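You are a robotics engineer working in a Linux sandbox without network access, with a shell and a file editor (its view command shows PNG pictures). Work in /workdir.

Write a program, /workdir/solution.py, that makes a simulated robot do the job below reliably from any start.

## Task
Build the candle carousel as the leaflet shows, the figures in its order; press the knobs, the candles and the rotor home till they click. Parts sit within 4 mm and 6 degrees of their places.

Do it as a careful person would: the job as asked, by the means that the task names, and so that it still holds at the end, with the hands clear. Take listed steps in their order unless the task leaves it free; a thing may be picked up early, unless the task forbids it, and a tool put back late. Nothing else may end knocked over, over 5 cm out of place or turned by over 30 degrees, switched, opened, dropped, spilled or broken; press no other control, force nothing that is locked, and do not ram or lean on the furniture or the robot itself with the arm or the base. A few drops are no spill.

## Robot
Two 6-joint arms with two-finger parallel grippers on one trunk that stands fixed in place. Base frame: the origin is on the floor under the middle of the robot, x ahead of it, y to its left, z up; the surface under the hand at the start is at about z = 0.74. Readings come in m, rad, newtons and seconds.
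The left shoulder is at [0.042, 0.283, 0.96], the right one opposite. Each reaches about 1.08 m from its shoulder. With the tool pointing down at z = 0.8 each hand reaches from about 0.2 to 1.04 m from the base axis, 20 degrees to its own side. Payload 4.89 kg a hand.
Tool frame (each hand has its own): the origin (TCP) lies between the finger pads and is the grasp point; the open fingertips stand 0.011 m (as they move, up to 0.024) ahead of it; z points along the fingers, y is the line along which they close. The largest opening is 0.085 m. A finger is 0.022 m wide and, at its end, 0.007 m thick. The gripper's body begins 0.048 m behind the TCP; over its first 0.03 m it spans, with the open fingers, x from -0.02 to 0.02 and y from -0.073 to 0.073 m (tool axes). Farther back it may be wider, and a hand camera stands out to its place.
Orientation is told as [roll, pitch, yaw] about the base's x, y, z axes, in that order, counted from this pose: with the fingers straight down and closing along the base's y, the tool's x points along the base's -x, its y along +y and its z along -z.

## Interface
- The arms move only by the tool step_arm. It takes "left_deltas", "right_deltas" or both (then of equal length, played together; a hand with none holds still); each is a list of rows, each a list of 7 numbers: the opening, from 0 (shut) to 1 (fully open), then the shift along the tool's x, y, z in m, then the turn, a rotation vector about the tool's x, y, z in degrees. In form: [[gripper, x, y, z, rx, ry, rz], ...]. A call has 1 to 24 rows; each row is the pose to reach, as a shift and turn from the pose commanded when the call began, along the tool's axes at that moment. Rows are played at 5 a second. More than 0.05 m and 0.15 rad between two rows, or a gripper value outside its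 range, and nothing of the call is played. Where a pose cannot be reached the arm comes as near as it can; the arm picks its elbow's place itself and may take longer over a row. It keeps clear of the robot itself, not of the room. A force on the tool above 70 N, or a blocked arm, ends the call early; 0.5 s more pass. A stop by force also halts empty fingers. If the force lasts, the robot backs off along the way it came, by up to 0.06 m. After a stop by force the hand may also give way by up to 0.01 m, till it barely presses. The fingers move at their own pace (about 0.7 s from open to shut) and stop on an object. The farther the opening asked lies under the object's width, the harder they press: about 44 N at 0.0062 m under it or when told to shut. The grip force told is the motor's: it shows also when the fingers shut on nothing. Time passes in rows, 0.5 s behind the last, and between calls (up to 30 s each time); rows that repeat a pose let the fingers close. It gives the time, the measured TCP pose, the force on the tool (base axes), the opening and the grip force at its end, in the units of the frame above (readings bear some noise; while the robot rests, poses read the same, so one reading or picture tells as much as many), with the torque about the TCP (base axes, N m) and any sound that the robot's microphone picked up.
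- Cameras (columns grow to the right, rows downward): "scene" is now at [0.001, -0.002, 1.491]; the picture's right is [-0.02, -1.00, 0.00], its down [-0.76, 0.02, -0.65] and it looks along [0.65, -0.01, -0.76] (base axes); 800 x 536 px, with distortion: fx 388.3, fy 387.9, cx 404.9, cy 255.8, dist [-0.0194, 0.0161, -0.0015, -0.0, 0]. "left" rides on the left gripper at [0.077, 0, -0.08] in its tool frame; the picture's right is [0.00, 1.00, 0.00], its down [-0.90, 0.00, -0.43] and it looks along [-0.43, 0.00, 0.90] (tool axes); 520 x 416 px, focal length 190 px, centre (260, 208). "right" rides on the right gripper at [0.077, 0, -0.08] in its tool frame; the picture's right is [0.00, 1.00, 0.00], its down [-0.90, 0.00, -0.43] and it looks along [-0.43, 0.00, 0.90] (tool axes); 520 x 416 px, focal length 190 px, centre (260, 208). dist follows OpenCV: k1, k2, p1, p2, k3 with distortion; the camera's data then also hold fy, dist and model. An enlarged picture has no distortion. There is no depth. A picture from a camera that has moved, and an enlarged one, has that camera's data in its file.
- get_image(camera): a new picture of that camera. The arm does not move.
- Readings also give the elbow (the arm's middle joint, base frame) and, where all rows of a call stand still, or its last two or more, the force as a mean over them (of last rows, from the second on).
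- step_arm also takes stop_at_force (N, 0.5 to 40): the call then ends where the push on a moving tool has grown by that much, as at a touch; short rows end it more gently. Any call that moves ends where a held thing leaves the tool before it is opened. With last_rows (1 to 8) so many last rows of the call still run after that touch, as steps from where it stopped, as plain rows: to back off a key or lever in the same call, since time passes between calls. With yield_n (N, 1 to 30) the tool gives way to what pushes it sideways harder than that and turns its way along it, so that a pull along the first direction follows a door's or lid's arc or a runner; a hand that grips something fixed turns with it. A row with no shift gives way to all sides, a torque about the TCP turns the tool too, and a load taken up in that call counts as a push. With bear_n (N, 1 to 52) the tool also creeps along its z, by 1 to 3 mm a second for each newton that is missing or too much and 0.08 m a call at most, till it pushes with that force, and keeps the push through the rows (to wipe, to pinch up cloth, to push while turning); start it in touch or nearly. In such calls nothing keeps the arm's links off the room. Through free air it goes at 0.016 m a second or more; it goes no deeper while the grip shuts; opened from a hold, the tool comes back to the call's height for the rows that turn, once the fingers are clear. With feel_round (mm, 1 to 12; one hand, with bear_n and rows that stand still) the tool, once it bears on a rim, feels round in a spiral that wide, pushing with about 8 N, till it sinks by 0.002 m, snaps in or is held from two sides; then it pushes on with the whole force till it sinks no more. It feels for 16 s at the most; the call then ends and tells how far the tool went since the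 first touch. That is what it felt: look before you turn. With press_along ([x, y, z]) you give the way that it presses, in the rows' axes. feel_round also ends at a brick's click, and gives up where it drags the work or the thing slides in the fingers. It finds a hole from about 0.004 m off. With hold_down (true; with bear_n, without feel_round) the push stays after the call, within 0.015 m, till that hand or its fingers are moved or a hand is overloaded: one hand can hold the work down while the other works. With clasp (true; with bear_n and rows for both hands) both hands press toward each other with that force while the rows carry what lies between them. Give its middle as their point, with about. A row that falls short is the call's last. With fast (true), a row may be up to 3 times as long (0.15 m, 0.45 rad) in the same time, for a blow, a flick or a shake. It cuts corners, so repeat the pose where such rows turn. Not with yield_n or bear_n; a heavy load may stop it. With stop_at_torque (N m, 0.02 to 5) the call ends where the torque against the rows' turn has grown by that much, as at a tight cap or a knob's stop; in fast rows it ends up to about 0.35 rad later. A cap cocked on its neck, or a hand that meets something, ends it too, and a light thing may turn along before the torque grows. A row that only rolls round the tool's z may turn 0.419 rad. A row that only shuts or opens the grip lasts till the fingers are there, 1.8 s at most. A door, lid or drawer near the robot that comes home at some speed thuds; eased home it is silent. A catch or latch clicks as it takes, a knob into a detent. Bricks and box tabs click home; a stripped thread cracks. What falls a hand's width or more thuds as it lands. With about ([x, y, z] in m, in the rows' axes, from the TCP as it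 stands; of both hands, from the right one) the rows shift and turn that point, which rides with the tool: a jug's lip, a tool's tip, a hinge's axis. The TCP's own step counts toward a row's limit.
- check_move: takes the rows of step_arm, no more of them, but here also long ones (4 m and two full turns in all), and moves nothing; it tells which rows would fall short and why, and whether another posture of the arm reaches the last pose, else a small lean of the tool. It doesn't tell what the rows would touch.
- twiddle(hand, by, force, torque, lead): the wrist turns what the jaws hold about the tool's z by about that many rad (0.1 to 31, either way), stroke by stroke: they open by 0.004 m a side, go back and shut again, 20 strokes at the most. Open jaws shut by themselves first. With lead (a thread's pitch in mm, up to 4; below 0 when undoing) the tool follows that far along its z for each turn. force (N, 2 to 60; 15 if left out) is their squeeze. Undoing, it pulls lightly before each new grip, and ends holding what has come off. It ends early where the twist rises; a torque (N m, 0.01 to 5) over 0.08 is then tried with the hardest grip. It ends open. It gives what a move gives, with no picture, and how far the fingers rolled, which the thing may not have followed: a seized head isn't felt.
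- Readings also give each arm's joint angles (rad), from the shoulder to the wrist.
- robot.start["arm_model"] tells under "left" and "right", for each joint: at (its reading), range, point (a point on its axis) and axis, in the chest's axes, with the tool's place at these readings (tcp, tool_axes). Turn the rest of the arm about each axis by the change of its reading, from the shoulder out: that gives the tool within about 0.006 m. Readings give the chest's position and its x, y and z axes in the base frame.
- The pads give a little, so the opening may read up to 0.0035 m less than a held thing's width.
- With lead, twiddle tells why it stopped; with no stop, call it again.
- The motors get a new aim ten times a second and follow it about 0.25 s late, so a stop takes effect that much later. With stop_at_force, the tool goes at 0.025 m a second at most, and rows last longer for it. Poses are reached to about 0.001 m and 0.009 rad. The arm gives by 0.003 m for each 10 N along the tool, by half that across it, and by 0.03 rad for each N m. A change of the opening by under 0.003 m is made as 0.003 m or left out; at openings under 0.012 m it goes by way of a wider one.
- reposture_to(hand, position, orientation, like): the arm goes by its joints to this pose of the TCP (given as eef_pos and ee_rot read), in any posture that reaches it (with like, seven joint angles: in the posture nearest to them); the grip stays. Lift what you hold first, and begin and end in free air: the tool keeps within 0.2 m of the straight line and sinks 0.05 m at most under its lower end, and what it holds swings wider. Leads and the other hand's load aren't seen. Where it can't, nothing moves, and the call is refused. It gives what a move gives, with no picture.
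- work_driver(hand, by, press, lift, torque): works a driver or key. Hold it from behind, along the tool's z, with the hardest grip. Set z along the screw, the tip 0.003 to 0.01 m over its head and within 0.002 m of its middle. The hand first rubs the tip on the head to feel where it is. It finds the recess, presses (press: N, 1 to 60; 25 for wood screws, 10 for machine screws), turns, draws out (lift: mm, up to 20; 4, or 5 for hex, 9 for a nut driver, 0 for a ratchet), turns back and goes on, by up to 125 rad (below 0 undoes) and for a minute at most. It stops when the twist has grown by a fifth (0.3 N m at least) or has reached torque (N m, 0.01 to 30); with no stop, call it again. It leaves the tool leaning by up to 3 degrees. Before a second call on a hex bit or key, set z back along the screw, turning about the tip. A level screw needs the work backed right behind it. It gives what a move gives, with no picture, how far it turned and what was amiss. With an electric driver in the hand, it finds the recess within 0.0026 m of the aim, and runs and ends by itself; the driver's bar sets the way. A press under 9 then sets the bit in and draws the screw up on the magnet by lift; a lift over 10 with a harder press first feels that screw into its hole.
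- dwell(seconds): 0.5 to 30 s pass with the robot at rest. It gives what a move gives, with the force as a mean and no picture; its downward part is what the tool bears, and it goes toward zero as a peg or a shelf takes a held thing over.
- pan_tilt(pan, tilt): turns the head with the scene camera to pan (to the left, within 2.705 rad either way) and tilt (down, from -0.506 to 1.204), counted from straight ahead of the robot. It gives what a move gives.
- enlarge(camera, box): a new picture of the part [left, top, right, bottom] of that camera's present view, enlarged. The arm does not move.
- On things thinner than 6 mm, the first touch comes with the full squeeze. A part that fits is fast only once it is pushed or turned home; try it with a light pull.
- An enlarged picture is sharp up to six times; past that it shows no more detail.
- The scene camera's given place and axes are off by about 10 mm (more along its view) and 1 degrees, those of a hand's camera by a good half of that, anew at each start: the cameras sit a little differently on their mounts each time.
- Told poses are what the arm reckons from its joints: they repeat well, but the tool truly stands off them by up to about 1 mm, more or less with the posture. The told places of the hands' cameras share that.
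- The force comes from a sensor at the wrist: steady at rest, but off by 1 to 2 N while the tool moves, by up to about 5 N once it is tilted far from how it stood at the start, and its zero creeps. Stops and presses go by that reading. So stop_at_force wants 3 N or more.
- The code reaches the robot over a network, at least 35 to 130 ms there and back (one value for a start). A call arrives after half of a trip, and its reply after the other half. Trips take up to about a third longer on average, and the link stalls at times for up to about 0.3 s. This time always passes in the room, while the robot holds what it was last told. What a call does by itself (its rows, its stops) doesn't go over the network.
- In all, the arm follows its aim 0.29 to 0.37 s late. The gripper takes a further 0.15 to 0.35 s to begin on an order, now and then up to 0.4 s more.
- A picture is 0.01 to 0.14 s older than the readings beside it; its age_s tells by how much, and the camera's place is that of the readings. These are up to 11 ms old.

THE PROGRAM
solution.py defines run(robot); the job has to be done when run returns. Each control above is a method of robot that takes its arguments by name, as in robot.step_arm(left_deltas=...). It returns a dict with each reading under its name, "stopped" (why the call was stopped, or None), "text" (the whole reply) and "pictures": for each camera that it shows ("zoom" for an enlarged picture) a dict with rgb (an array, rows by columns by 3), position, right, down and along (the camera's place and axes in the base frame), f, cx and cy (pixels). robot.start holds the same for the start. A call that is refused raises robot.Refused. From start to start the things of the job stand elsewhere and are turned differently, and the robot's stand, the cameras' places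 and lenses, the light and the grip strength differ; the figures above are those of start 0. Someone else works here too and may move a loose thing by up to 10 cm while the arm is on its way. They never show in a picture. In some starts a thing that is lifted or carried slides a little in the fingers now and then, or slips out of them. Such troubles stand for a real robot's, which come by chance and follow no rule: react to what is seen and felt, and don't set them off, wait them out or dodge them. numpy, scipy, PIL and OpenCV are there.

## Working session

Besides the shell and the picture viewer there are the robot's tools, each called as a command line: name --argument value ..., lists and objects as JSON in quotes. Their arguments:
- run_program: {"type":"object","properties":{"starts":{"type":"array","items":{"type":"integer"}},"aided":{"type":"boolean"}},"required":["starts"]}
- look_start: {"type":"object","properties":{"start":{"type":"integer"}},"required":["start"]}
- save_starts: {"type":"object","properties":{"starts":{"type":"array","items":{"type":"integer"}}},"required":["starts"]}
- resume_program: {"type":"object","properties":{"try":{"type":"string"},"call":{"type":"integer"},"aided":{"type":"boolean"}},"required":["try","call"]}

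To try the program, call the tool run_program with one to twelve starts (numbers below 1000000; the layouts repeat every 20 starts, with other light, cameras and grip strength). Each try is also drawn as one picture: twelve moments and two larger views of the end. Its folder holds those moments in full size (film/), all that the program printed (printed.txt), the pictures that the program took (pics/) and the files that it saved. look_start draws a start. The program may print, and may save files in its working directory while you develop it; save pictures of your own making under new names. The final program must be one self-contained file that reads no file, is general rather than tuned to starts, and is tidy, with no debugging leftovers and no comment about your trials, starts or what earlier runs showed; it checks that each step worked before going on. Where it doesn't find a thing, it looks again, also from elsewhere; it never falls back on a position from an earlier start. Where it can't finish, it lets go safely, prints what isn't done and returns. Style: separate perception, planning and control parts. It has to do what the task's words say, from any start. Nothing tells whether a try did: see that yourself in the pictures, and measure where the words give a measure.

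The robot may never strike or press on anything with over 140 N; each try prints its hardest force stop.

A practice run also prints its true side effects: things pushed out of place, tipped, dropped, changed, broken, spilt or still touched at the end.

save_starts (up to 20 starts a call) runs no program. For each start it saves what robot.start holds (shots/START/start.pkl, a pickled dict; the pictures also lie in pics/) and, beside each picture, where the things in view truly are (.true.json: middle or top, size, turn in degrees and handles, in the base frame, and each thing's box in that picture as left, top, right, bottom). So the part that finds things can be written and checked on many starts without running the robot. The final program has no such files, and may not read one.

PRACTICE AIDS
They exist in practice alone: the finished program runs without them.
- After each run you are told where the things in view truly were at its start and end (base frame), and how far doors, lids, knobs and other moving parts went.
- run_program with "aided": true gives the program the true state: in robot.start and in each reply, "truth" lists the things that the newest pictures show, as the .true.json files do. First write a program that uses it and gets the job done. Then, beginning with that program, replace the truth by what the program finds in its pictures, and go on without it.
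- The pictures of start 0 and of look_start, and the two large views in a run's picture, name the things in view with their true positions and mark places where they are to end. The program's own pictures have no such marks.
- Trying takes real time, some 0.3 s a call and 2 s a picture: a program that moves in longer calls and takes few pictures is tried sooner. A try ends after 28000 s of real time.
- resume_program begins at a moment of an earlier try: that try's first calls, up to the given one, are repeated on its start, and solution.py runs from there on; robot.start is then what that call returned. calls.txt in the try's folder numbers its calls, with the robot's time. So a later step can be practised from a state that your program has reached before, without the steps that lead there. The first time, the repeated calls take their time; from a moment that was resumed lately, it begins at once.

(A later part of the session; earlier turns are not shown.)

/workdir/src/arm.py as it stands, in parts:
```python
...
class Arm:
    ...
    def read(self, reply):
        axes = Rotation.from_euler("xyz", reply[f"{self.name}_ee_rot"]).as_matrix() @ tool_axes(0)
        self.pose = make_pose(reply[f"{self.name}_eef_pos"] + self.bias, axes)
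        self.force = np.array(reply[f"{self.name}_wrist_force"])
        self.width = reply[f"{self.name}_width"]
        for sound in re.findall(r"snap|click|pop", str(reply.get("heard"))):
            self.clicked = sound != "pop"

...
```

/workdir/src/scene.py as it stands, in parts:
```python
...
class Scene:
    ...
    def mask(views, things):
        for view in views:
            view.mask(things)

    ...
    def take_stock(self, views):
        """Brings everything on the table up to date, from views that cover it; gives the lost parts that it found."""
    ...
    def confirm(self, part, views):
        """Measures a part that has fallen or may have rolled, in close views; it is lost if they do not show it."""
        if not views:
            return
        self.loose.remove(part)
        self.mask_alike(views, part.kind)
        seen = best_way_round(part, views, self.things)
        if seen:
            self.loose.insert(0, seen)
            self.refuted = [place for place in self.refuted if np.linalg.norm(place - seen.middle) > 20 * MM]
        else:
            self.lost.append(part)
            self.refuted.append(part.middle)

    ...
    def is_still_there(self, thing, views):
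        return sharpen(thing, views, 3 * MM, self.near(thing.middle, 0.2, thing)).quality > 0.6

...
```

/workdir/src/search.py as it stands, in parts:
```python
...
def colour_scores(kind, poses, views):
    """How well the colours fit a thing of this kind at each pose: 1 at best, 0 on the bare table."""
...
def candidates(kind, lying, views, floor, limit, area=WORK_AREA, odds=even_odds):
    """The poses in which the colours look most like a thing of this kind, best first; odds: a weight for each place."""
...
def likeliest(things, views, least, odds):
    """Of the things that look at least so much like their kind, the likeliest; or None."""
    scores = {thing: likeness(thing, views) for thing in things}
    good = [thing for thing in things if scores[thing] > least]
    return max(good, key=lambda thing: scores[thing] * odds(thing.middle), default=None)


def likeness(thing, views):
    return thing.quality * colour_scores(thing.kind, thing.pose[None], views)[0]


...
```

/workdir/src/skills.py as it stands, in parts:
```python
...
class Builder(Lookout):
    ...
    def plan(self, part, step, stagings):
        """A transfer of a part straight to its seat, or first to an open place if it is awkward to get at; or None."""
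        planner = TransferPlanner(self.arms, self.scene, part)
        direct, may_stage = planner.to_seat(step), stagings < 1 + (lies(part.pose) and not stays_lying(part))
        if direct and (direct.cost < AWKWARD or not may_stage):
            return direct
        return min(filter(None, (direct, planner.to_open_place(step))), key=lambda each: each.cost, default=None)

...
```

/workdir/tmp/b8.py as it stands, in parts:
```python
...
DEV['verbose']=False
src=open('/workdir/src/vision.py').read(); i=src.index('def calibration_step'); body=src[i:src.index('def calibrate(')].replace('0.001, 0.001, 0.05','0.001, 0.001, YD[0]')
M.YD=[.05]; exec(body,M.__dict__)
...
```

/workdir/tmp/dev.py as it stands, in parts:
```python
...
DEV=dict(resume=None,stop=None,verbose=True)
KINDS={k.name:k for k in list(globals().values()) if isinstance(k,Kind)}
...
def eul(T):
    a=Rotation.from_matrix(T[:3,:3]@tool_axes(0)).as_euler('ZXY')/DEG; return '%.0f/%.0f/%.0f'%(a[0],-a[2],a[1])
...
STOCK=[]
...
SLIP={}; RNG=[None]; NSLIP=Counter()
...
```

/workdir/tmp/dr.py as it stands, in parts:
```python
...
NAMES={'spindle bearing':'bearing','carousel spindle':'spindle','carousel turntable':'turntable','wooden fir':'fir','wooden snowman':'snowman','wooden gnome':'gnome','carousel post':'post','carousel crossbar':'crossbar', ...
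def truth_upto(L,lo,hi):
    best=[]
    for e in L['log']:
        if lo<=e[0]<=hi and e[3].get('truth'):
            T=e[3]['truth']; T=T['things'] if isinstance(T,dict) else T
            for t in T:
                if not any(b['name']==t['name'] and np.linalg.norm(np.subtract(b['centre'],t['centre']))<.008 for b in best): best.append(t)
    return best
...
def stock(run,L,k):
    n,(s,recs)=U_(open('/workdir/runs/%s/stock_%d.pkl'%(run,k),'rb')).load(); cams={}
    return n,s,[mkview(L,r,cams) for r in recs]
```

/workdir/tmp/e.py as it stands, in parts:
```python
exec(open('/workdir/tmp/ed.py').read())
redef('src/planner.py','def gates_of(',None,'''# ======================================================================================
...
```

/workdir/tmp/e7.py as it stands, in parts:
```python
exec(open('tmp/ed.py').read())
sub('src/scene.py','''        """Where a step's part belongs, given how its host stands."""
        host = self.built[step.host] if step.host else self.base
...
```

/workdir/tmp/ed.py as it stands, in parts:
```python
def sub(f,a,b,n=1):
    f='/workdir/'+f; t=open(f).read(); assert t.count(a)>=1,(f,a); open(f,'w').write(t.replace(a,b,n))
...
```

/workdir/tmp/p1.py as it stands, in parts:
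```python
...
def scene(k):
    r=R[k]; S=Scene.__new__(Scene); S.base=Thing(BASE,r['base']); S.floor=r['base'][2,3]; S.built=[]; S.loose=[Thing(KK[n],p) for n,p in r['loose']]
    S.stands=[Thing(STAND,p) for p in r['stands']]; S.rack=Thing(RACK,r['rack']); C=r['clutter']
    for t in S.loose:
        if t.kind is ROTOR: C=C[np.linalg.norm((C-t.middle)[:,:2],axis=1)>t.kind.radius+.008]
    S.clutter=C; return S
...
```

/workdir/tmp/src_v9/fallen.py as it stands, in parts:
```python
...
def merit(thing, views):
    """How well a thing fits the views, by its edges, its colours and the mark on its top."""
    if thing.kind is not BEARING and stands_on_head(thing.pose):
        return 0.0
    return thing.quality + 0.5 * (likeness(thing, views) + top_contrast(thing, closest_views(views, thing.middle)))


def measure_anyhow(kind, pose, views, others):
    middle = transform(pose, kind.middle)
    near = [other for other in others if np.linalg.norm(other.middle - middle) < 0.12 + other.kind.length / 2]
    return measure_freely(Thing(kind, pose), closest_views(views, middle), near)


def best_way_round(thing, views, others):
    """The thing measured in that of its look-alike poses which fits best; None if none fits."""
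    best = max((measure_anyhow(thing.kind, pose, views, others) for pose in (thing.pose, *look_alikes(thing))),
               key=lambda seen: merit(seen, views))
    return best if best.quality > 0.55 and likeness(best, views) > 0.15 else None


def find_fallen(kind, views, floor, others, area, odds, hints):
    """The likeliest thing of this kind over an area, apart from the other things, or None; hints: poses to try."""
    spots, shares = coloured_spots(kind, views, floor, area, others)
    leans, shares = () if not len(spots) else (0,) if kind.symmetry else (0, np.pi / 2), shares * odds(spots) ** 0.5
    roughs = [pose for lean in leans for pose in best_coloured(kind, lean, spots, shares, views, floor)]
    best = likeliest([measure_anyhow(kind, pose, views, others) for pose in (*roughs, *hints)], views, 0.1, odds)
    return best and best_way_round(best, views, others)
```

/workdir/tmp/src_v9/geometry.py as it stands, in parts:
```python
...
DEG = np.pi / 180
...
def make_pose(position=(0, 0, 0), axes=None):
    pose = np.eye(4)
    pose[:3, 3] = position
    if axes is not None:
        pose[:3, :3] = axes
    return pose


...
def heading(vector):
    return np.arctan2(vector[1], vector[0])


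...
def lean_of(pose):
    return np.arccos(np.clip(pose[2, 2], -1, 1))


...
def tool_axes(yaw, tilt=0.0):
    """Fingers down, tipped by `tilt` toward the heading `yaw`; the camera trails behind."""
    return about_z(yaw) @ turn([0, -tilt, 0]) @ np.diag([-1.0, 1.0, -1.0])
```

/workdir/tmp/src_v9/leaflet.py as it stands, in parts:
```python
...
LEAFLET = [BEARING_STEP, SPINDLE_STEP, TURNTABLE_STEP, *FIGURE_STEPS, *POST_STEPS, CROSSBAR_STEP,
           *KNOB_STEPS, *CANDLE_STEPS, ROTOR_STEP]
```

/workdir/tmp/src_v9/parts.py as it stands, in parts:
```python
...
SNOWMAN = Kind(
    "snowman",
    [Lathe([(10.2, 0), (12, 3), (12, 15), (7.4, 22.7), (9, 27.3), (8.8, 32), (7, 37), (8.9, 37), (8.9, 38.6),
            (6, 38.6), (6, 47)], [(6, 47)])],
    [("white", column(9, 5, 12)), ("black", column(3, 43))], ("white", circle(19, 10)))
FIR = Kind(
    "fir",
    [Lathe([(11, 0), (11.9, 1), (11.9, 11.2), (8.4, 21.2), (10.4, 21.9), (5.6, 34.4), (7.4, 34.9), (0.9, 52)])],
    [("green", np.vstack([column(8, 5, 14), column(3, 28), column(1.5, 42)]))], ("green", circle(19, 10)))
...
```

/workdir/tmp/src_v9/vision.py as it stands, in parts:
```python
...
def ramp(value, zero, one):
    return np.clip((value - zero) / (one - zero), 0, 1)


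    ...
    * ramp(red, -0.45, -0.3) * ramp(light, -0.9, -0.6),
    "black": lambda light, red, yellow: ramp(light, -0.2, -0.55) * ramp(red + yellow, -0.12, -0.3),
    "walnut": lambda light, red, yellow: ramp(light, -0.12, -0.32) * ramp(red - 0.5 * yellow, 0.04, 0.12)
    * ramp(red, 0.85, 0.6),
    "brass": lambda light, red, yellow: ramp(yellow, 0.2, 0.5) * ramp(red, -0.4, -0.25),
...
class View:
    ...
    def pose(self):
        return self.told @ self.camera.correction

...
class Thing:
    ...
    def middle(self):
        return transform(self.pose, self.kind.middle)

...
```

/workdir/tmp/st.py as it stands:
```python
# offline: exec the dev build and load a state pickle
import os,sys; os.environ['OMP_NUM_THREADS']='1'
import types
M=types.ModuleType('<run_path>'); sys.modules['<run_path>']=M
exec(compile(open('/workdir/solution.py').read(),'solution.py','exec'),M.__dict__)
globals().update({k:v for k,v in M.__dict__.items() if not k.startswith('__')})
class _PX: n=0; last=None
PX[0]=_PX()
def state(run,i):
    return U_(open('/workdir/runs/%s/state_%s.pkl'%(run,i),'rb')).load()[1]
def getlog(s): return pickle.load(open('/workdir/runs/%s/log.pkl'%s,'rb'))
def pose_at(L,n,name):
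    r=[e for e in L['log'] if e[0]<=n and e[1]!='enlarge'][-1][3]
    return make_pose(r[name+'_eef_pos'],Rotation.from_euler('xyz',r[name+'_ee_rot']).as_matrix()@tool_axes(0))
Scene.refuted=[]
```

```bash
cd /workdir; cat tmp/a6.py; echo ======; cat tmp/a5.py; ls runs/*/confirm_*.pkl | awk -F/ '{print $2}' | uniq -c | tr '\n' ';'; cat src/planner.py
```

```text
exec(open('tmp/dr.py').read())
import time
M.DEV['verbose']=False; M.fit=M._fit
def overlay(v,t,text):
    im=v.rgb[...,::-1].copy(); P,T=v.outline(t.kind,t.pose)
    for p in v.project(transform(t.pose,P)): cv2.circle(im,tuple(np.round(p).astype(int)),1,(0,255,0),-1)
    cv2.putText(im,text,(4,16),0,.5,(255,255,0),2); return im
ims=[]
for run in sys.argv[1].split(','):
    L=getlog(run); txt=open('runs/%s/full.txt'%run).read(); found=[]
    for n,k,kind,pl in _re.findall(r'\[(\d+)\] STOCK (\d+) (\w+) (\[.*\])',txt):
        if len(sys.argv)>2 and kind not in sys.argv[2].split(','): continue
        if 'FORCED SLIP' not in txt.split('STOCK %s '%k)[0].split('STOCK')[-1]: continue
        n,s,V=stock(run,L,int(k)); now=truth_upto(L,int(n)-50,int(n)); pl=np.array(eval(pl)); K=KINDS[kind]
        t0=time.time(); found=[f for f in found if s.is_still_there(f,V)]; others=s.things+found
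        s.mask(V,[t for t in others if t.kind.colour==K.colour])
        t=find_fallen(K,V,s.floor,pl[:2]+[[-.25],[.25]],others)
        T=[x for x in now if NAMES.get(x['name'])==kind]
        if t:
            if K.telltale: print('      ',[(round(x.quality,2),round(top_contrast(x,closest_views(V,t.middle)),2)) for x in [t]+[measure_freely(Thing(K,p),closest_views(V,t.middle),others) for p in look_alikes(t)]].__str__().replace('np.float64','').replace('np.float32',''))
            found.append(t); b=min(T,key=lambda x:np.linalg.norm(x['centre']-t.middle))
            print(run[4:],k,kind,'q%.2f l%.2f'%(t.quality,likeness(t,V)),'err',(t.middle-b['centre'])*1000,'tilt %.0f/%s'%(lean_of(t.pose)/DEG,b['tilt']),'z%.0f'%(b['centre'][2]*1000-740),'%.0fs'%(time.time()-t0),flush=True)
        else: print(run[4:],k,kind,'NONE',[(x['centre'],x['tilt']) for x in T],flush=True)
======
exec(open('tmp/dr.py').read())
np.set_printoptions(precision=2)
def tones(V,P):
    out=[]
    for v in V:
        px=v.project(P); ok=v.shows(px); ok[ok]=lookup(v.masked,px[ok])==0
        if ok.any(): out.append(lookup(tone_of(cv2.GaussianBlur(v.rgb,(0,0),.8))-v.camera.table_tone,px[ok]))
    t=np.vstack(out); return np.percentile(t,[10,50,90],axis=0).T.round(2).tolist()
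for run,k in (('024_start3',8),('024_start6',7),('024_start15',3),('024_start18',3)):
    L=getlog(run); n,s,V=stock(run,L,k); T=truth_upto(L,n-30,n); print(run)
    for t in T:
        if t['name'] in('carousel post','carousel spindle'):
            c=np.array(t['centre']); print(' ',t['name'][9:],t['tilt'],t['yaw'],tones(V,c+np.random.randn(20,3)*.0007))
    print('  base',tones(V,transform(s.base.pose,circle(45,18,20)*MM)))
    print('  rack',tones(V,transform(s.rack.pose,patch((-45,45),(0,20),20)*MM)))
    print('  table',tones(V,table_grid(np.array([(.3,.25),(.4,.4)]),.01,.74).reshape(-1,3)))
      2 025_start25;      2 025_start28;      2 025_start29;      2 026_start25;      5 026_start27;      4 026_start28;      4 027_start25;      3 027_start28;      6 027_start29;     11 027_start33;      6 028_start30;      2 028_start33;      1 029_start31;      3 029_start33;      2 030_start36;      4 031_start40;     22 031_start41;      2 031_start52;      1 033_start44;     24 033_start47;      1 033_start48;      1 039_start28;      1 041_start54;      3 041_start57;      2 041_start58;from kinematics import *
# ======================================================================================
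# Planning, part 2: free room and routes.
# ======================================================================================

LINK_RADIUS = 0.045
WRIST_RADIUS, WRIST_START, WRIST_END = 0.039, -0.096, -0.2
SIGHT_LINE = np.linspace((0.077, 0, -0.08), (0.02, 0, -0.005), 10)
TOUCHING = 0.5 * MM
TRAVEL_ROOM = 12 * MM
DETOURS = ((0.6, 0.1, 1.08), (0.5, 0.25, 1.15), (0.6, 0.1, 1.22), (0.7, 0.3, 1.15))


def rows_along(corners, stride, swing=0.13):
    """Poses from the first corner through the others, at most `stride` m and `swing` rad apart."""
    poses = []
    for start, end in zip(corners, corners[1:]):
        step = inverse(start) @ end
        count = int(max(np.linalg.norm(step[:3, 3]) / stride, np.linalg.norm(turn_vector(step[:3, :3])) / swing)) + 1
        poses += [between(start, end, (k + 1) / count) for k in range(count)]
    return poses


def at_height(pose, height):
    return shifted(pose, UP * (height - pose[2, 3]))


def hand_angles(tool):
    return Rotation.from_matrix(tool[:3, :3] @ tool_axes(0)).as_euler("ZXY")


def strays(planned, tool):
    """Whether a tool pose lies too far from the planned one for the plan to hold."""
    return np.any(np.linalg.norm(offset(planned, tool).reshape(2, 3), axis=1) > (6 * MM, 8 * DEG))


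def righted(tool):
    """A pose somewhat higher, with the fingers straight down."""
    return make_pose(tool[:3, 3] + UP * 0.06, tool_axes(hand_angles(tool)[0]))


def glides(start, end):
    """Straight ways between two tool poses, with the hand turning the short and the long way round."""
    first, last = hand_angles(start), hand_angles(end)
    short = wrap(last - first)
    for change in (short, short - (np.copysign(2 * np.pi, short[0]), 0, 0)):
        count = int(max(np.linalg.norm((end - start)[:3, 3]) / 0.035, np.linalg.norm(change) / 0.125)) + 1
        yield [make_pose((start + share * (end - start))[:3, 3],
                         Rotation.from_euler("ZXY", first + share * change).as_matrix() @ tool_axes(0))
               for share in np.linspace(0, 1, count + 1)]


class Room:
    """The free room for one arm with a given opening and load (a thing in the tool's frame).

    headroom: how far the hand has to stay over the floor.
    """

    def __init__(self, obstacles, floor, kinematics, opening, load=None, headroom=0.0):
        self.obstacles, self.floor, self.kinematics, self.headroom = obstacles, floor, kinematics, headroom
        blocks, extras = zip(*hand_blocks(round(opening, 3)))
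        self.middles, self.halves = np.array([(block.middle, block.half) for block in blocks]).transpose(1, 0, 2)
        self.vertices = np.array([block.vertices for block in blocks])
        self.extras = np.array([*extras, 4 * MM, 15 * MM])
        self.load = None if load is None else load.cloud[::len(load.cloud) // 200 + 1]

    def gaps(self, tool, links, reaching_down):
        """How far each piece of the hand, the wrist and the arm stays from everything else.

        Fingers that are `reaching_down` may end close over the table or over a thing.
        """
        near = self.obstacles.query_ball_point(transform(tool, (0, 0, -0.085)), 0.15)
        points = np.vstack([self.obstacles.data[near], UP * 9])
        local = transform(inverse(tool), points)
        soles = transform(tool, self.vertices)[..., 2].min(axis=1)
        excess = np.maximum(np.abs(local[:, None] - self.middles) - self.halves, 0)
        distances = np.sqrt(np.einsum("ijk,ijk->ij", excess, excess))
        finger = (self.extras[:-2] == 0) & reaching_down
        distances[finger & (points[:, 2:] < soles - TOUCHING)] = 1
        hand = np.minimum(distances.min(axis=0), np.where(finger, 1, soles - self.floor - self.headroom))
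        wrist = np.hypot(np.maximum(np.hypot(*local[:, :2].T) - WRIST_RADIUS, 0),
                         local[:, 2] - np.clip(local[:, 2], WRIST_END, WRIST_START)).min()
        arm = min(self.obstacles.query(links, distance_upper_bound=0.1)[0].min(), links[:, 2].min() - self.floor)
        return np.r_[hand, wrist, arm - LINK_RADIUS]

    def is_blind(self, tool):
        """Whether something stands between the camera and the fingers."""
        return self.obstacles.query(transform(tool, SIGHT_LINE), distance_upper_bound=9 * MM)[0].min() < np.inf

    def crowding(self, tool):
        """A cost that grows as the arm comes close to things or to its limits; infinite if it meets either."""
        posture = self.kinematics.posture(tool)
        if posture is None:
            return np.inf
        gaps = self.gaps(tool, posture[1], True)
        if gaps.min() < TOUCHING:
            return np.inf
        strain = 3 * np.exp(-self.kinematics.leeway(posture[0]) / 0.05)
        return np.exp((self.extras - gaps) / (3 * MM)).sum() + strain + 1.5 * self.is_blind(tool)

    def is_roomy(self, tool):
        """Whether the arm and its load stay well clear of everything."""
        posture = self.kinematics.posture(tool)
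        if posture is None:
            return False
        if self.load is not None:
            load = transform(tool, self.load)
            gap = min(self.obstacles.query(load, distance_upper_bound=0.05)[0].min(), load[:, 2].min() - self.floor)
            if gap < 1.5 * TRAVEL_ROOM:
                return False
        return np.all(self.gaps(tool, posture[1], False) > TRAVEL_ROOM + self.extras)

    def lookouts(self, tool, rise):
        """The lowest roomy pose at least `rise` over this one, and two beside it for a look from both sides."""
        for height in tool[2, 3] + rise + np.arange(0, 0.3, 0.015):
            top = at_height(tool, height)
            if self.is_roomy(top):
                for sides in ((-1, 1), (-2, 0), (2, 0)):
                    poses = [shifted(top, side * 0.035 * tool[:3, 1]) for side in sides]
                    if all(self.is_roomy(between(top, pose, share)) for pose in poses for share in (0.5, 1)):
                        return top, poses
        return None

    def tops(self, tool):
        """The roomy poses that are reached by going straight up from this one, which may be among things."""
        shaft = (shifted(tool, UP * rise) for rise in np.arange(0, 0.4, 0.012))
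        shaft = itertools.dropwhile(lambda pose: not self.is_roomy(pose), shaft)
        shaft = itertools.takewhile(lambda pose: self.crowding(pose) < np.inf, shaft)
        return list(filter(self.is_roomy, list(shaft)[::3]))

    def glide(self, starts, ends):
        """The lowest straight and roomy way from one of the starts to one of the ends, or None.

        It lingers at both ends, so that the arm cuts no corner.
        """
        for start, end in sorted(itertools.product(starts, ends), key=lambda pair: pair[0][2, 3] + pair[1][2, 3]):
            for poses in glides(start, end):
                postures = [self.kinematics.posture(pose) for pose in poses]
                if None in postures or np.abs(np.diff([joints for joints, _ in postures], axis=0)).max() > 0.6:
                    continue
                if all(map(self.is_roomy, poses)):
                    return [start, start, *poses, end, end]
        return None

    def route(self, start, goal):
        """Poses that lead up from the start, across and down to the goal, if need be by detours; or None."""
        exits, entries = self.tops(start), self.tops(goal)
        if not (exits and entries):
            return None
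        stations = [exits, [righted(exits[0])], [righted(entries[0])], entries]
        stations += [[make_pose((x, self.kinematics.side * y, z), tool_axes(0))] for x, y, z in DETOURS]
        detours = range(4, len(stations))
        leg = functools.cache(lambda first, second: self.glide(stations[first], stations[second]))
        for vias in ((), (1,), (2,), (1, 2), *((k,) for k in detours), *((1, k, 2) for k in detours)):
            pairs = list(zip((0, *vias), (*vias, 3)))
            if all(leg(*pair) for pair in pairs):
                return [*(pose for pair in pairs for pose in leg(*pair)), goal]
        return None


# ======================================================================================
# Planning, part 3: how to hold a part so that it can be both taken and put in.
# ======================================================================================

GRASP_PLAY = 10 * MM
RELEASE_PLAY = 7 * MM
TIP_ROOM = 1.5 * MM
LOOK_RISE = 0.06
AWKWARD = 3.0
SPINS = np.arange(0, 360, 15) * DEG
HANDY_AREA = np.array([(0.38, -0.4), (0.74, 0.4)])
HANDY_REACH = 0.48


@dataclass
class Grip:
    """Where a part is held: its width there and the height of the pads' lowest corner on it (mm).

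    tilts: the angles (degrees) that the fingers may make with its axis when it stands;
    lower_soles: where else it may be held when it lies.
    """
    width: float
    sole: float
    tilts: tuple = (0, 15, 30, -15)
    lower_soles: tuple = ()

    def tool_pose(self, tilt, inset=None):
        """The tool's pose in the part's frame; the part's axis passes `inset` mm inside that corner."""
        inset = np.interp(abs(tilt), (0, 15, 40), (11, 6, 4)) if inset is None else inset
        axes, side = tool_axes(0, tilt * DEG), np.copysign(1, tilt)
        corner = np.array([-side * inset, 0, self.sole]) * MM
        return make_pose(corner - axes @ (side * 11 * MM, 0, finger_reach(self.width * MM)), axes)


FIGURE_GRIP = Grip(24, 2, (0, 15, 25, 35, 45, -15, -30))
GRIPS = {BEARING: Grip(20, 8), SPINDLE: Grip(6, 130, lower_soles=(100, 70, 40)), TURNTABLE: Grip(17.5, 7.5, (35, 42, 50)),
         GNOME: FIGURE_GRIP, SNOWMAN: FIGURE_GRIP, FIR: FIGURE_GRIP, POST: Grip(16.5, 88, lower_soles=(62, 36)),
         CROSSBAR: Grip(24, 2, (0, 15, -15)), KNOB: Grip(18, 2), CANDLE: Grip(14, 34, lower_soles=(20,)),
         ROTOR: Grip(16, 24, (0, 15, -15))}


@dataclass(eq=False)
class Grasp:
    """The tool's pose in a part's frame as the fingers shut (`pick`) and once they have it (`hold`).

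    slant: how much wider the part is between the fingers before they have turned it flush.
    """
    pick: np.ndarray
    hold: np.ndarray
    width: float
    cost: float
    slant: float = 0.0

    @property
    def opening(self):
        return self.width + self.slant + GRASP_PLAY


def off_the_table(part, tool, width):
    """A tool pose in the part's frame, drawn back till the open fingers clear the table; and by how much."""
    corners = np.vstack([block.vertices for block, extra in hand_blocks(round(width + GRASP_PLAY, 3)) if not extra])
    world = part.pose @ tool
    sunk = part.cloud[:, 2].min() + TIP_ROOM - transform(world, corners)[:, 2].min()
    back = max(sunk, 0) / max(-world[2, 2], 1e-3)
    return tool @ make_pose(-back * UP), back


def width_between_pads(kind, tool):
    x, y, z = transform(inverse(tool), kind.cloud).T
    return 2 * np.abs(y[(np.abs(x) < 11 * MM) & (z < finger_reach(0))]).max(initial=0)


def standing_grasps(grip):
    """From any side. An upright hand is liked, with the camera on the side that sees the work."""
    for tilt, spin in itertools.product(grip.tilts, SPINS):
        hold = upright((0, 0, 0), spin) @ grip.tool_pose(tilt)
        yield Grasp(hold, hold, grip.width * MM, 0.4 * (tilt < 0) + 0.006 * abs(tilt))


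def headstand_grasps(part):
    """So far aslant that the part can be laid on its side."""
    over = make_pose(UP * part.kind.height, END_OVER_END)
    for grasp in standing_grasps(replace(GRIPS[part.kind], sole=3, tilts=(45, -45))):
        yield replace(grasp, pick=over @ grasp.pick, hold=over @ grasp.hold)


def bar_grasps(part):
    """Across the middle of the bar; if the hand leans aside, the bar tips flush with the pads."""
< truncated lines 289-322 >
...d, along = part.kind, unit(part.pose[:3, 2] * (1, 1, 0))
    twists = [(0, 0), (15, 0), (-15, 0), (0, 15), (0, -15)] + [(0, 35), (0, -35)] * int(kind.height < 0.07)
    spots = np.linspace(3 * MM, kind.height - 3 * MM, int(kind.height / 0.013) + 2)
    for spot, tilt, yaw, (roll, skew) in itertools.product(spots, (0, 20, -20, 40, -40), (0, np.pi), twists):
        axes, point = turn(along * roll * DEG) @ tool_axes(heading(along) + yaw, tilt * DEG), make_pose(spot * UP)
        hold = inverse(part.pose) @ make_pose(transform(part.pose, spot * UP) - 0.014 * axes[:, 2], axes)
        askew = point @ make_pose(axes=turn(part.pose[2, :3] * skew * DEG)) @ inverse(point)
        hold, _ = off_the_table(part, hold, width_between_pads(kind, hold))
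        width = width_between_pads(kind, hold)
        if transform(inverse(hold), spot * UP)[2] < finger_reach(width) - 1.5 * MM:
            cost = 0.5 + 0.01 * abs(tilt) + 0.02 * abs(roll) + 0.06 * abs(skew) + 10 * abs(spot - kind.height / 2)
            yield Grasp(askew @ hold, hold, width, cost, max(width_between_pads(kind, askew @ hold) - width, 0))


def grasps_of(part):
    if part.kind is CROSSBAR:
        return list(bar_grasps(part))
    if stands_on_head(part.pose):
        return list(headstand_grasps(part))
    return list(lying_grasps(part) if lies(part.pose) else standing_grasps(GRIPS[part.kind]))


@dataclass(eq=False)
class Transfer:
    """A way to take a part somewhere: by which arm, held how, and to which pose."""
    part: Thing
    arm: object
    grasp: Grasp
    goal: np.ndarray
    cost: float
    to_seat: bool = False


class TransferPlanner:
    """Weighs the ways of moving one part by how near the arm comes to things at either end."""

    def __init__(self, arms, scene, part):
        self.arms, self.scene, self.part = arms, scene, part
        self.before, self.after = scene.obstacles(), scene.obstacles(part)
        self.firm = scene.obstacles(part, sway=False)
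        self.known = {}

    def room(self, arm, opening, hold=None):
        """The room on the way to the part, or, given how it is held, on the way with it."""
        load = None if hold is None else Thing(self.part.kind, inverse(hold))
        return Room(self.after if load else self.before, self.scene.floor, arm.kinematics, opening, load)

    def crowding(self, arm, tool, opening):
        """What it costs to have the hand there; it may brush a swaying spindle if it has to. Failures are avoided."""
        key = (arm, opening, (tool.round(4) + 0.0).tobytes())
            cost = Room(self.firm, self.scene.floor, arm.kinematics, opening).crowding(tool)
            if cost < np.inf and self.part.kind not in (TURNTABLE, CROSSBAR):
                cost = min(cost + AWKWARD, Room(self.after, self.scene.floor, arm.kinematics, opening).crowding(tool))
            failures = sum(np.linalg.norm(offset(pose, tool) / np.repeat((0.03, 0.4), 3)) < 1 for pose in arm.failed_at)
            self.known[key] = cost + 2 * failures

    def shaft(self, arm, tool, opening, rise, hold=None):
        """The lookout over a pose, and what the way down from there adds to the pose's crowding."""
        key = (arm, opening, (tool.round(4) + 0.0).tobytes(), rise)
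            top, _ = self.room(arm, opening, hold).lookouts(tool, rise) or (None, None)
            self.known[key] = top, np.inf
            if top is not None:
                way = top[2, 3] - tool[2, 3]
                worst = max(self.crowding(arm, shifted(tool, UP * up), opening) for up in np.arange(0, way, 0.012))
                self.known[key] = top, worst - self.crowding(arm, tool, opening) + 2 * way

    def options(self, grasps, goals_for):
        for arm, grasp in itertools.product(self.arms, grasps):
            pick = self.part.pose @ grasp.pick
            taking = 0 if arm.load else grasp.cost + arm.effort + self.crowding(arm, pick, grasp.opening)
            for goal in goals_for(grasp) if taking < np.inf else ():
                place = goal @ grasp.hold
                swing = np.arccos(np.clip((np.sum(pick[:3, :3] * place[:3, :3]) - 1) / 2, -1, 1))
                cost = taking + self.crowding(arm, place, grasp.width + RELEASE_PLAY) + 0.12 * swing
                if cost < np.inf:
                    yield Transfer(self.part, arm, grasp, goal, cost)

    def best(self, grasps, goals_for, rise):
        """The best transfer with a clear route, coming in at least `rise` over one of a grasp's goals; or None."""
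        best, routes_left = None, 25
        for option in sorted(self.options(grasps, goals_for), key=lambda option: option.cost):
            if not routes_left or best and best.cost < option.cost + 0.6:
                break
            arm, grasp, pick = option.arm, option.grasp, self.part.pose @ option.grasp.pick
            opening = grasp.opening
            above_pick, taking = (pick, 0) if arm.load else self.shaft(arm, pick, opening, LOOK_RISE)
            above_goal, leaving = self.shaft(arm, option.goal @ grasp.hold, grasp.width + RELEASE_PLAY, rise, grasp.hold)
            option.cost += taking + leaving
            if option.cost < (best.cost if best else np.inf):
                routes_left -= 1
                if (self.room(arm, grasp.width, grasp.hold).route(pick, above_goal)
                        and (arm.load or self.room(arm, opening).route(arm.aim, above_pick))):
                    best = option
        return best

    def grasps(self):
        """The grasps to choose from: just the present one if the part is in a hand."""
        arm = self.arms[0]
        return [Grasp(inverse(arm.load.pose), inverse(arm.load.pose), arm.width, 0.0)] if arm.load else grasps_of(self.part)

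    def to_seat(self, step):
        seat, period = self.scene.seat(step), {TURNTABLE: 8, CROSSBAR: 12, ROTOR: 3}.get(step.kind, 1)
        if step is not TURNTABLE_STEP:
            seat = seat @ upright((0, 0, 0), heading((inverse(seat) @ self.scene.base.pose)[:3, 0]))
        goals = [seat @ upright((0, 0, 0), yaw) for yaw in SPINS[::period]]
        grasps = [grasp for grasp in self.grasps() if step not in FIGURE_STEPS or shows_the_peg(grasp)]
        transfer = self.best(grasps, lambda grasp: goals, rise_for(step))
        return transfer and replace(transfer, to_seat=True)

    def open_places(self):
        """Three places on the table that have the most room and lie handy for an arm, best first."""
        part, places = self.part, self.scene.places
        places = places[np.all((places[:, :2] > HANDY_AREA[0]) & (places[:, :2] < HANDY_AREA[1]), axis=1)]
        reach = np.min([np.linalg.norm((places - arm.kinematics.root)[:, :2], axis=1) for arm in self.arms], axis=0)
        room = np.minimum(cKDTree(self.after.data[:, :2]).query(places[:, :2])[0], part.kind.length / 2 + 0.11)
        merits = room - 0.05 * np.linalg.norm(places - part.middle, axis=1) - 0.6 * np.maximum(HANDY_REACH - reach, 0)
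        for _ in range(3):
            place = places[merits.argmax()]
            merits[np.linalg.norm(places - place, axis=1) < 0.12] = -np.inf
            yield place

    def to_open_place(self, step=None):
        """A transfer that stands the part up in an open place, or else lays it there so that it is handy to take."""
        places = [np.array([upright(place, yaw) for yaw in SPINS]) for place in self.open_places()]
        stood = None if stays_lying(self.part) else least_awkward(self.stood_at(goals, step) for goals in places)
        if not (lies(self.part.pose) or stays_lying(self.part)) or stood and stood.cost < 2.5 * AWKWARD:
            return stood
        return least_awkward(map(self.laid_at, places)) or stood

    def stood_at(self, goals, step):
        """A transfer that stands the part at one of these goals; the way on to a step's seat counts in its cost."""
        transfer = self.best(self.grasps(), lambda grasp: goals, LOOK_RISE)
        if not (transfer and step):
            return transfer
        onward = TransferPlanner(self.arms, self.scene, Thing(self.part.kind, transfer.goal)).to_seat(step)
        return onward and replace(transfer, cost=transfer.cost + onward.cost)

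    def laid_at(self, goals):
        """A transfer that lays the part on its side at the handiest of these goals, rolled so that the hand is on top."""
        troubles = np.minimum([self.trouble_taking(goal) for goal in goals], 10 * AWKWARD)
        goals = goals[troubles < troubles.min() + 1] @ lying_pose(self.part.kind)

        def goals_for(grasp):
            return goals @ upright((0, 0, 0), -heading(grasp.hold[:3, 2]))

        on_side = not self.arms[0].load and lies(self.part.pose) and not stands_on_head(self.part.pose)
        endwise = list(endwise_grasps(self.part)) if on_side and self.part.kind in (KNOB, BEARING, SNOWMAN) else []
        transfer = self.best(self.grasps() + endwise, goals_for, LOOK_RISE)
        if on_side and not transfer:
            transfer = self.best(list(freeing_grasps(self.part)), goals_for, LOOK_RISE)
        return transfer and replace(transfer, cost=transfer.cost + troubles.min() + 1)

    def trouble_taking(self, goal):
        """How crowded a hand is that takes the part, once it lies there, aslant enough to bring it upright."""
        kind, grip = self.part.kind, GRIPS[self.part.kind]
        tool = goal @ lying_pose(kind) @ grip.tool_pose(70 if stays_lying(self.part) else 45)
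        return min(self.crowding(arm, shifted(tool, UP * 5 * MM), grip.width * MM + GRASP_PLAY) for arm in self.arms)

    def up_again(self):
        """A transfer that takes a keeled-over spindle by its top and swings it up till it leans as it does at rest."""
        pose = self.part.pose
        swing = turn(unit(np.cross(pose[:3, 2], UP)) * (lean_of(pose) - RESTING_LEAN))
        goal = make_pose(transform(self.scene.seat(BEARING_STEP), np.array(SPINDLE_STEP.place) * MM), swing @ pose[:3, :3])
        grasps = [grasp for grasp in standing_grasps(GRIPS[SPINDLE]) if abs((pose @ grasp.pick)[2, 1]) < 0.1]
        return self.best(grasps, lambda grasp: [goal], LOOK_RISE)

    def onto_top(self):
        """An arm, and the pose in which its shut fingertips rest on the part's top; or None."""
        top = transform(self.part.pose, UP * (self.part.kind.height + finger_reach(0)))
        options = itertools.product(self.arms, (make_pose(top, tool_axes(yaw)) for yaw in SPINS))
        costs = [(self.crowding(arm, tool, 0) + arm.effort, arm, tool) for arm, tool in options]
        for cost, arm, tool in sorted(costs, key=lambda option: option[0]):
            if cost < np.inf and self.room(arm, 0).route(arm.aim, shifted(tool, UP * 0.02)):
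                return arm, tool
        return None


def least_awkward(transfers):
    """The first of these transfers that is not awkward, else the least awkward one; or None."""
    awkward = []
    for transfer in filter(None, transfers):
        if transfer.cost < AWKWARD:
            return transfer
        awkward.append(transfer)
    return min(awkward, key=lambda transfer: transfer.cost, default=None)


def rise_for(step):
    """How high over its seat a part is brought for a look."""
    return step.depth * MM + 0.04


def shows_the_peg(grasp):
    """Whether the hand's tilt lets its camera watch the peg under a figure that is held like this."""
    return -32 * DEG < np.arctan2(-grasp.hold[2, 0], -grasp.hold[2, 2]) < 47 * DEG


def stays_lying(part):
    """Whether a part is laid, not stood, on the table: it would not stand, or is handier as it lies."""
    return part.kind in (SPINDLE, POST) or part.kind is KNOB and lies(part.pose)


# ======================================================================================
# Planning, part 4: the way down onto a seat.
# ======================================================================================

CROSSBAR_DIP = 2.5 * DEG
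RESTING_LEAN = 4.5 * DEG


def tipping(scene, figures):
    """The swing about the spindle's foot that takes the turntable to where the weight of these figures will tip it."""
    turntable, foot = scene.built[TURNTABLE_STEP].pose, make_pose(scene.built[SPINDLE_STEP].pose[:3, 3])
    heavy_side = turntable[:3, :2] @ sum(np.array(step.place[:2]) for step in figures)
    if np.linalg.norm(heavy_side) < 1:
        return np.eye(4)
    axis = unit(UP + np.tan(RESTING_LEAN) * unit(heavy_side * (1, 1, 0)))
    return foot @ make_pose(axes=turn(np.cross(turntable[:3, 2], axis))) @ inverse(foot)


def wedging(scene, spindle, side):
    """Poses of a seated spindle that shove its bearing against the ring's wall on one side, and leave it leaning there.

    A bearing that stands free in the ring may tip over under the weight of a single figure.
    """
    centre = at_height(scene.seat(BEARING_STEP), spindle[2, 3])[:3, 3]
    plumb = make_pose(centre, turn(np.cross(spindle[:3, 2], UP)) @ spindle[:3, :3])
    return [nudged(plumb, np.r_[(side * shove + UP * lift) * MM, np.cross(UP, side) * lean * DEG])
            for shove, lift, lean in ((0, 1, -2), (2.3, 1, -2), (2.3, 1, -2), (1, 0.3, 4))]


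def gates_of(scene, step):
    """Where a part meets a tip or a mouth on its way down, as (pose, its own point there); and where it ends.

    The crossbar comes down aslant, so that it meets one post after the other.
    """
    seat, foot = scene.seat(step), np.zeros(3)
    if step.kind not in (TURNTABLE, CROSSBAR):
        return [(seat @ upright(UP * step.depth * MM), foot)], seat
    spindle = scene.built[SPINDLE_STEP]
    tip = transform(spindle.pose, UP * SPINDLE.height)
    if step.kind is TURNTABLE:
        seat = upright(spindle.pose[:3, 3] + np.array(step.place) * MM, heading(seat[:3, 0]))
        return [(make_pose(tip, seat[:3, :3]), foot), (at_height(seat, tip[2] - 0.02), foot)], seat
    first, second = (transform(scene.seat(post), UP * POST.height) for post in POST_STEPS)
    seat = at_height(upright((first + second) / 2, heading(first - second)), seat[2, 3])
    aslant, holes = seat[:3, :3] @ turn([0, CROSSBAR_DIP, 0]), np.c_[SOCKET_PLACES, (0, 0)] * MM
    return [(make_pose(top - aslant @ hole, aslant), hole) for top, hole in zip((tip, first, second), (foot, *holes))], seat


class HoleSearch:
    """Where to aim next, given where a hole was expected and the spots at which a part did not go in."""

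    SPOTS = table_grid(np.array([(-4, -4), (4.1, 4.1)]) * MM, 0.25 * MM, 0).reshape(-1, 3)

    def __init__(self, expected):
        self.spots = self.SPOTS + expected
        self.odds = np.exp(-np.linalg.norm(self.SPOTS, axis=1) / MM)

    def caught_from(self, spots):
        return np.exp(-(np.linalg.norm((spots[..., None, :] - self.spots)[..., :2], axis=-1) / (0.85 * MM)) ** 4)

    def rule_out(self, spot):
        self.odds *= 1 - 0.9 * self.caught_from(spot)

    def best_spot(self):
        return self.spots[np.argmax(self.caught_from(self.spots) @ self.odds)]
```

```bash
cd /workdir; cp -r src tmp/src_v10; cat tmp/ed.py; cat > tmp/a6.py <<'E'
exec(open('tmp/dr.py').read())
import time
M.DEV['verbose']=False; M.fit=M._fit
bad=0;N=0
for run in sys.argv[1].split(','):
    L=getlog(run); txt=open('runs/%s/full.txt'%run).read(); found=[]
    for n,k,kind,pl in _re.findall(r'\[(\d+)\] STOCK (\d+) (\w+) (\[.*\])',txt):
        if len(sys.argv)>2 and kind not in sys.argv[2].split(','): continue
        if 'FORCED SLIP' not in txt.split('STOCK %s '%k)[0].split('STOCK')[-1]: continue
        try: n,s,V=stock(run,L,int(k))
        except Exception as e: print(run,k,'ERR',e); continue
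        now=truth_upto(L,int(n)-50,int(n)); pl=np.array(eval(pl)); K=KINDS[kind]
        t0=time.time(); found=[f for f in found if s.is_still_there(f,V)]; others=s.things+found
        s.mask(V,[t for t in others if t.kind.colour==K.colour])
        t=find_fallen(K,V,s.floor,others,pl[:2]+[[-.25],[.25]],even_odds,[])
        T=[x for x in now if NAMES.get(x['name'])==kind]; N+=1
        if t:
            found.append(t); b=min(T,key=lambda x:np.linalg.norm(x['centre']-t.middle))
            wrong=np.linalg.norm(t.middle-b['centre'])>.005 or abs(lean_of(t.pose)/DEG-b['tilt'])>12; bad+=wrong
            print(run[4:],k,kind,'q%.2f l%.2f'%(t.quality,likeness(t,V)),'err',(t.middle-b['centre'])*1000,'tilt %.0f/%s'%(lean_of(t.pose)/DEG,b['tilt']),'z%.0f'%(b['centre'][2]*1000-740),'%.0fs'%(time.time()-t0),'WRONG'*int(wrong),flush=True)
        else: bad+=1; print(run[4:],k,kind,'NONE WRONG',[(x['centre'],x['tilt']) for x in T],flush=True)
print(bad,'of',N)
E
R=$(ls -d runs/02[34]_* | xargs -n1 basename | paste -sd,); echo $R; time python tmp/a6.py $R > tmp/a6_before.txt 2>&1; grep "WRONG\| of \|ERR\|Error" tmp/a6_before.txt
```

```text
def sub(f,a,b,n=1):
    f='/workdir/'+f; t=open(f).read(); assert t.count(a)>=1,(f,a); open(f,'w').write(t.replace(a,b,n))
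def redef(f,start,end,new):
    """replace from the line starting with `start` up to (not including) `end` (None: EOF)"""
    f='/workdir/'+f; t=open(f).read(); i=t.index(start); j=t.index(end,i+1) if end else len(t); open(f,'w').write(t[:i]+new+t[j:])
023_start22,023_start24,023_start25,023_start28,024_start15,024_start18,024_start3,024_start6
start15 2 candle q0.79 l0.52 err [-12.9 -45.1   1.3] tilt 0/0 z38 5s WRONG
start18 2 candle q0.82 l0.53 err [ -8.1 -44.8   0.2] tilt 1/0 z38 5s WRONG
start18 4 spindle NONE WRONG [([0.761, -0.159, 0.833], 2)]
start18 11 crossbar NONE WRONG [([0.601, 0.076, 0.777], 0)]
start3 2 candle q0.74 l0.47 err [ -2.7 -46.   -1.3] tilt 0/0 z38 5s WRONG
start6 2 candle q0.67 l0.39 err [  8.6 -43.    0.9] tilt 0/0 z38 5s WRONG
start6 4 spindle q0.66 l0.34 err [5.8 2.2 3.3] tilt 91/92 z6 7s WRONG
start6 5 gnome NONE WRONG [([0.929, -0.341, 0.791], 0), ([0.974, -0.307, 0.749], 100)]
start6 7 post q0.61 l0.36 err [5.6 0.8 1.8] tilt 92/90 z8 7s WRONG
start6 8 snowman q0.57 l0.29 err [5.5 3.  1.3] tilt 0/0 z43 7s WRONG
start6 10 candle q0.74 l0.51 err [ 4.2  3.2 -0.7] tilt 91/90 z7 7s WRONG
11 of 43
real	4m37.947s
user	4m37.501s
sys	0m2.344s
```

```bash
cd /workdir; cat > tmp/e1.py <<'E'
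exec(open('/workdir/tmp/ed.py').read())
sub('src/vision.py','''ramp(red + yellow, -0.12, -0.3),
''','''ramp(red + yellow, -0.12, -0.3)
    * ramp(red, -0.45, -0.3),
''')
sub('src/fallen.py','''    best = likeliest([measure_anyhow(''','''    roughs += [] if kind.symmetry else candidates(kind, True, views, floor, 2, area, odds)
    best = likeliest([measure_anyhow(''')
sub('src/scene.py','''        seen = best_way_round(part, views, self.things)
''','''        area = part.middle[:2] + np.c_[-1, 1].T * (part.kind.length / 2 + 0.02)
        seen = best_way_round(part, views, self.things) or find_fallen(part.kind, views, self.floor, self.things, area)
''')
sub('src/fallen.py','others, area, odds, hints):','others, area, odds=even_odds, hints=()):')
E
python tmp/e1.py; ./mk "DEV['keys']=('Trouble','Error','NOT','END','TOP','WANTED','Not done'); DEV['maxrec']=14"; R=$(ls -d runs/02[34]_* | xargs -n1 basename | paste -sd,); python tmp/a6.py $R > tmp/a6_after.txt 2>&1 & 
cd /workdir; cat > tmp/d3.py <<'E'
exec(open('/workdir/tmp/dr.py').read())
DEV['verbose']=False
M.STOCK.append(1); os.chdir('/tmp')
run='041_start57'; L=getlog(run)
def show(t,views): return t and '%s %s lean %.0f head %.0f q%.2f'%(t.kind.name,(t.middle*1000).round(),lean_of(t.pose)/DEG,heading(t.pose[:3,2])/DEG,t.quality)
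for k in range(2,7):
    n,s,views=stock(run,L,k); s.refuted=[]; t0=time.time()
    print(k,[show(t,views) for t in s.take_stock(views)],'%.0f'%(time.time()-t0),flush=True)
    if k==2:
        part=[p for p in s.loose if p.kind is SNOWMAN][0]
        w=state(run,'r1'); w.scene=s; a=w.arms[0]; a.load=None; a.aim=make_pose((.5,-.05,1.15),tool_axes(0))
        t=w.plan(part,LEAFLET[4],0); print('plan',t and (t.arm.name,t.cost,t.to_seat,eul(part.pose@t.grasp.pick),eul(t.goal@t.grasp.hold)),'%.0f'%(time.time()-t0))
E
python tmp/d3.py; wait; grep "WRONG\| of \|ERR\|Error" tmp/a6_after.txt
```

```text
3015 lines
2 ['snowman [ 716. -337.  752.] lean 103 head -115 q0.82'] 13
[0]  plan snowman right pick -25/15/0 place -27/-0/-4 cost 2.1 STAGING
plan ('right', np.float64(2.085120953624568), False, '-25/15/0', '-27/-0/-4') 13
3 [] 33
4 ['snowman [ 716. -338.  751.] lean 102 head -115 q0.82'] 44
5 ['snowman [ 730. -336.  743.] lean 129 head -56 q0.73'] 53
6 [] 58
Still running in the background as job /tmp/bash_jobs.1000/82d5b30baa94 (pid 8975).
```

```bash
cd /workdir; cat > tmp/d4.py <<'E'
exec(open('/workdir/tmp/dr.py').read())
DEV['verbose']=False
M.STOCK.append(1); os.chdir('/tmp')
run='041_start57'; L=getlog(run)
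def show(t,views): return t and '%s %s lean %.0f head %.0f q%.2f col %.2f merit %.2f'%(t.kind.name,(t.middle*1000).round(),lean_of(t.pose)/DEG,heading(t.pose[:3,2])/DEG,t.quality,colour_scores(t.kind,t.pose[None],views)[0],merit(t,views))
ma=M.measure_anyhow
def ma2(kind,pose,views,others):
    r=ma(kind,pose,views,others); print('     ',sys._getframe(2).f_code.co_name,show(r,views)); return r
M.measure_anyhow=ma2
for k in (3,5):
    n,s,views=stock(run,L,k); s.refuted=[]; t0=time.time()
    print(k,'lost',[show(t,views) for t in s.lost],'reach',s.reach)
    print(k,[show(t,views) for t in s.take_stock(views)],'%.0f'%(time.time()-t0),flush=True)
    print([show(t,views) for t in s.loose if t.kind in (SNOWMAN,FIR)])
E
python tmp/d4.py; grep "WRONG\| of \|ERR\|Error" tmp/a6_after.txt
```

```text
3 lost ['snowman [ 674. -109.  976.] lean 5 head 179 q1.00 col -0.01 merit 0.99', 'snowman [ 721. -271.  765.] lean 0 head -142 q1.00 col -0.01 merit 1.00', 'snowman [ 729. -334.  745.] lean 128 head -58 q0.62 col 0.31 merit 0.71'] reach 0.4
      search snowman [ 723. -332.  751.] lean 23 head 92 q0.41 col 0.09 merit 0.43
      search snowman [ 725. -329.  753.] lean 17 head 133 q0.42 col 0.17 merit 0.46
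      search snowman [ 949. -539.  808.] lean 39 head -154 q0.69 col -0.04 merit 0.68
      search snowman [ 947. -543.  828.] lean 132 head 1 q0.75 col 0.06 merit 0.77
      search snowman [ 908. -683.  752.] lean 122 head 150 q0.70 col 0.42 merit 0.85
      search snowman [313.  20. 743.] lean 74 head -79 q0.31 col 0.35 merit 0.37
      search snowman [327.  14. 754.] lean 98 head -167 q0.14 col 0.35 merit 0.16
      search snowman [344. -20. 747.] lean 80 head 166 q0.19 col 0.02 merit 0.20
      search snowman [ 679. -108.  964.] lean 12 head 54 q0.30 col 0.00 merit 0.30
      search snowman [ 725. -267.  775.] lean 15 head -122 q0.18 col 0.00 merit 0.18
      search snowman [ 729. -336.  743.] lean 133 head -56 q0.78 col 0.28 merit 0.88
      best_way_round snowman [ 729. -331.  742.] lean 146 head -36 q0.76 col 0.24 merit 0.00
      best_way_round snowman [ 732. -336.  742.] lean 36 head 136 q0.44 col -0.07 merit 0.43
3 [] 36
['fir [ 737. -343.  765.] lean 0 head 0 q0.78 col 0.00 merit 0.78']
5 lost ['snowman [ 674. -109.  976.] lean 5 head 179 q1.00 col -0.01 merit 1.00', 'snowman [ 721. -271.  765.] lean 0 head -142 q1.00 col -0.01 merit 0.99', 'snowman [ 729. -334.  745.] lean 128 head -58 q0.62 col 0.30 merit 0.71'] reach 0.7000000000000001
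      search snowman [ 721. -327.  764.] lean 0 head 0 q0.48 col 0.29 merit 0.55
      search snowman [205. -64. 827.] lean 8 head -134 q0.21 col 0.37 merit 0.25
      search snowman [218.  94. 840.] lean 14 head -30 q0.11 col 0.15 merit 0.12
      search snowman [ 202. -204.  837.] lean 89 head -146 q0.26 col 0.40 merit 0.31
      search snowman [214.  95. 838.] lean 111 head 126 q0.17 col 0.28 merit 0.19
      search snowman [201.  90. 815.] lean 84 head 137 q0.10 col 0.25 merit 0.11
      search snowman [662. 491. 749.] lean 95 head -7 q0.63 col 0.31 merit 0.73
      search snowman [677. 489. 746.] lean 114 head 160 q0.51 col 0.33 merit 0.59
      search snowman [ 673. -109.  959.] lean 12 head 60 q0.30 col -0.01 merit 0.30
      search snowman [ 727. -275.  768.] lean 18 head -118 q0.19 col -0.00 merit 0.19
      search snowman [ 729. -336.  743.] lean 132 head -59 q0.73 col 0.30 merit 0.84
      best_way_round snowman [ 730. -336.  743.] lean 129 head -56 q0.73 col 0.31 merit 0.84
      best_way_round snowman [ 731. -336.  746.] lean 41 head 128 q0.44 col -0.08 merit 0.42
5 ['snowman [ 730. -336.  743.] lean 129 head -56 q0.73 col -0.20 merit 0.65'] 50
['fir [ 736. -345.  767.] lean 0 head 0 q0.74 col 0.00 merit 0.74', 'snowman [ 730. -336.  743.] lean 129 head -56 q0.73 col -0.20 merit 0.65']
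start15 2 candle q0.79 l0.52 err [-12.9 -45.1   1.3] tilt 0/0 z38 9s WRONG
start18 2 candle q0.82 l0.53 err [ -8.1 -44.8   0.2] tilt 1/0 z38 7s WRONG
start18 4 spindle NONE WRONG [([0.761, -0.159, 0.833], 2)]
start18 11 crossbar NONE WRONG [([0.601, 0.076, 0.777], 0)]
start3 2 candle q0.74 l0.47 err [ -2.7 -46.   -1.3] tilt 0/0 z38 9s WRONG
start6 2 candle q0.67 l0.39 err [  8.6 -43.    0.9] tilt 0/0 z38 10s WRONG
start6 4 spindle q0.66 l0.34 err [5.8 2.2 3.3] tilt 91/92 z6 38s WRONG
start6 5 gnome NONE WRONG [([0.929, -0.341, 0.791], 0), ([0.974, -0.307, 0.749], 100)]
```

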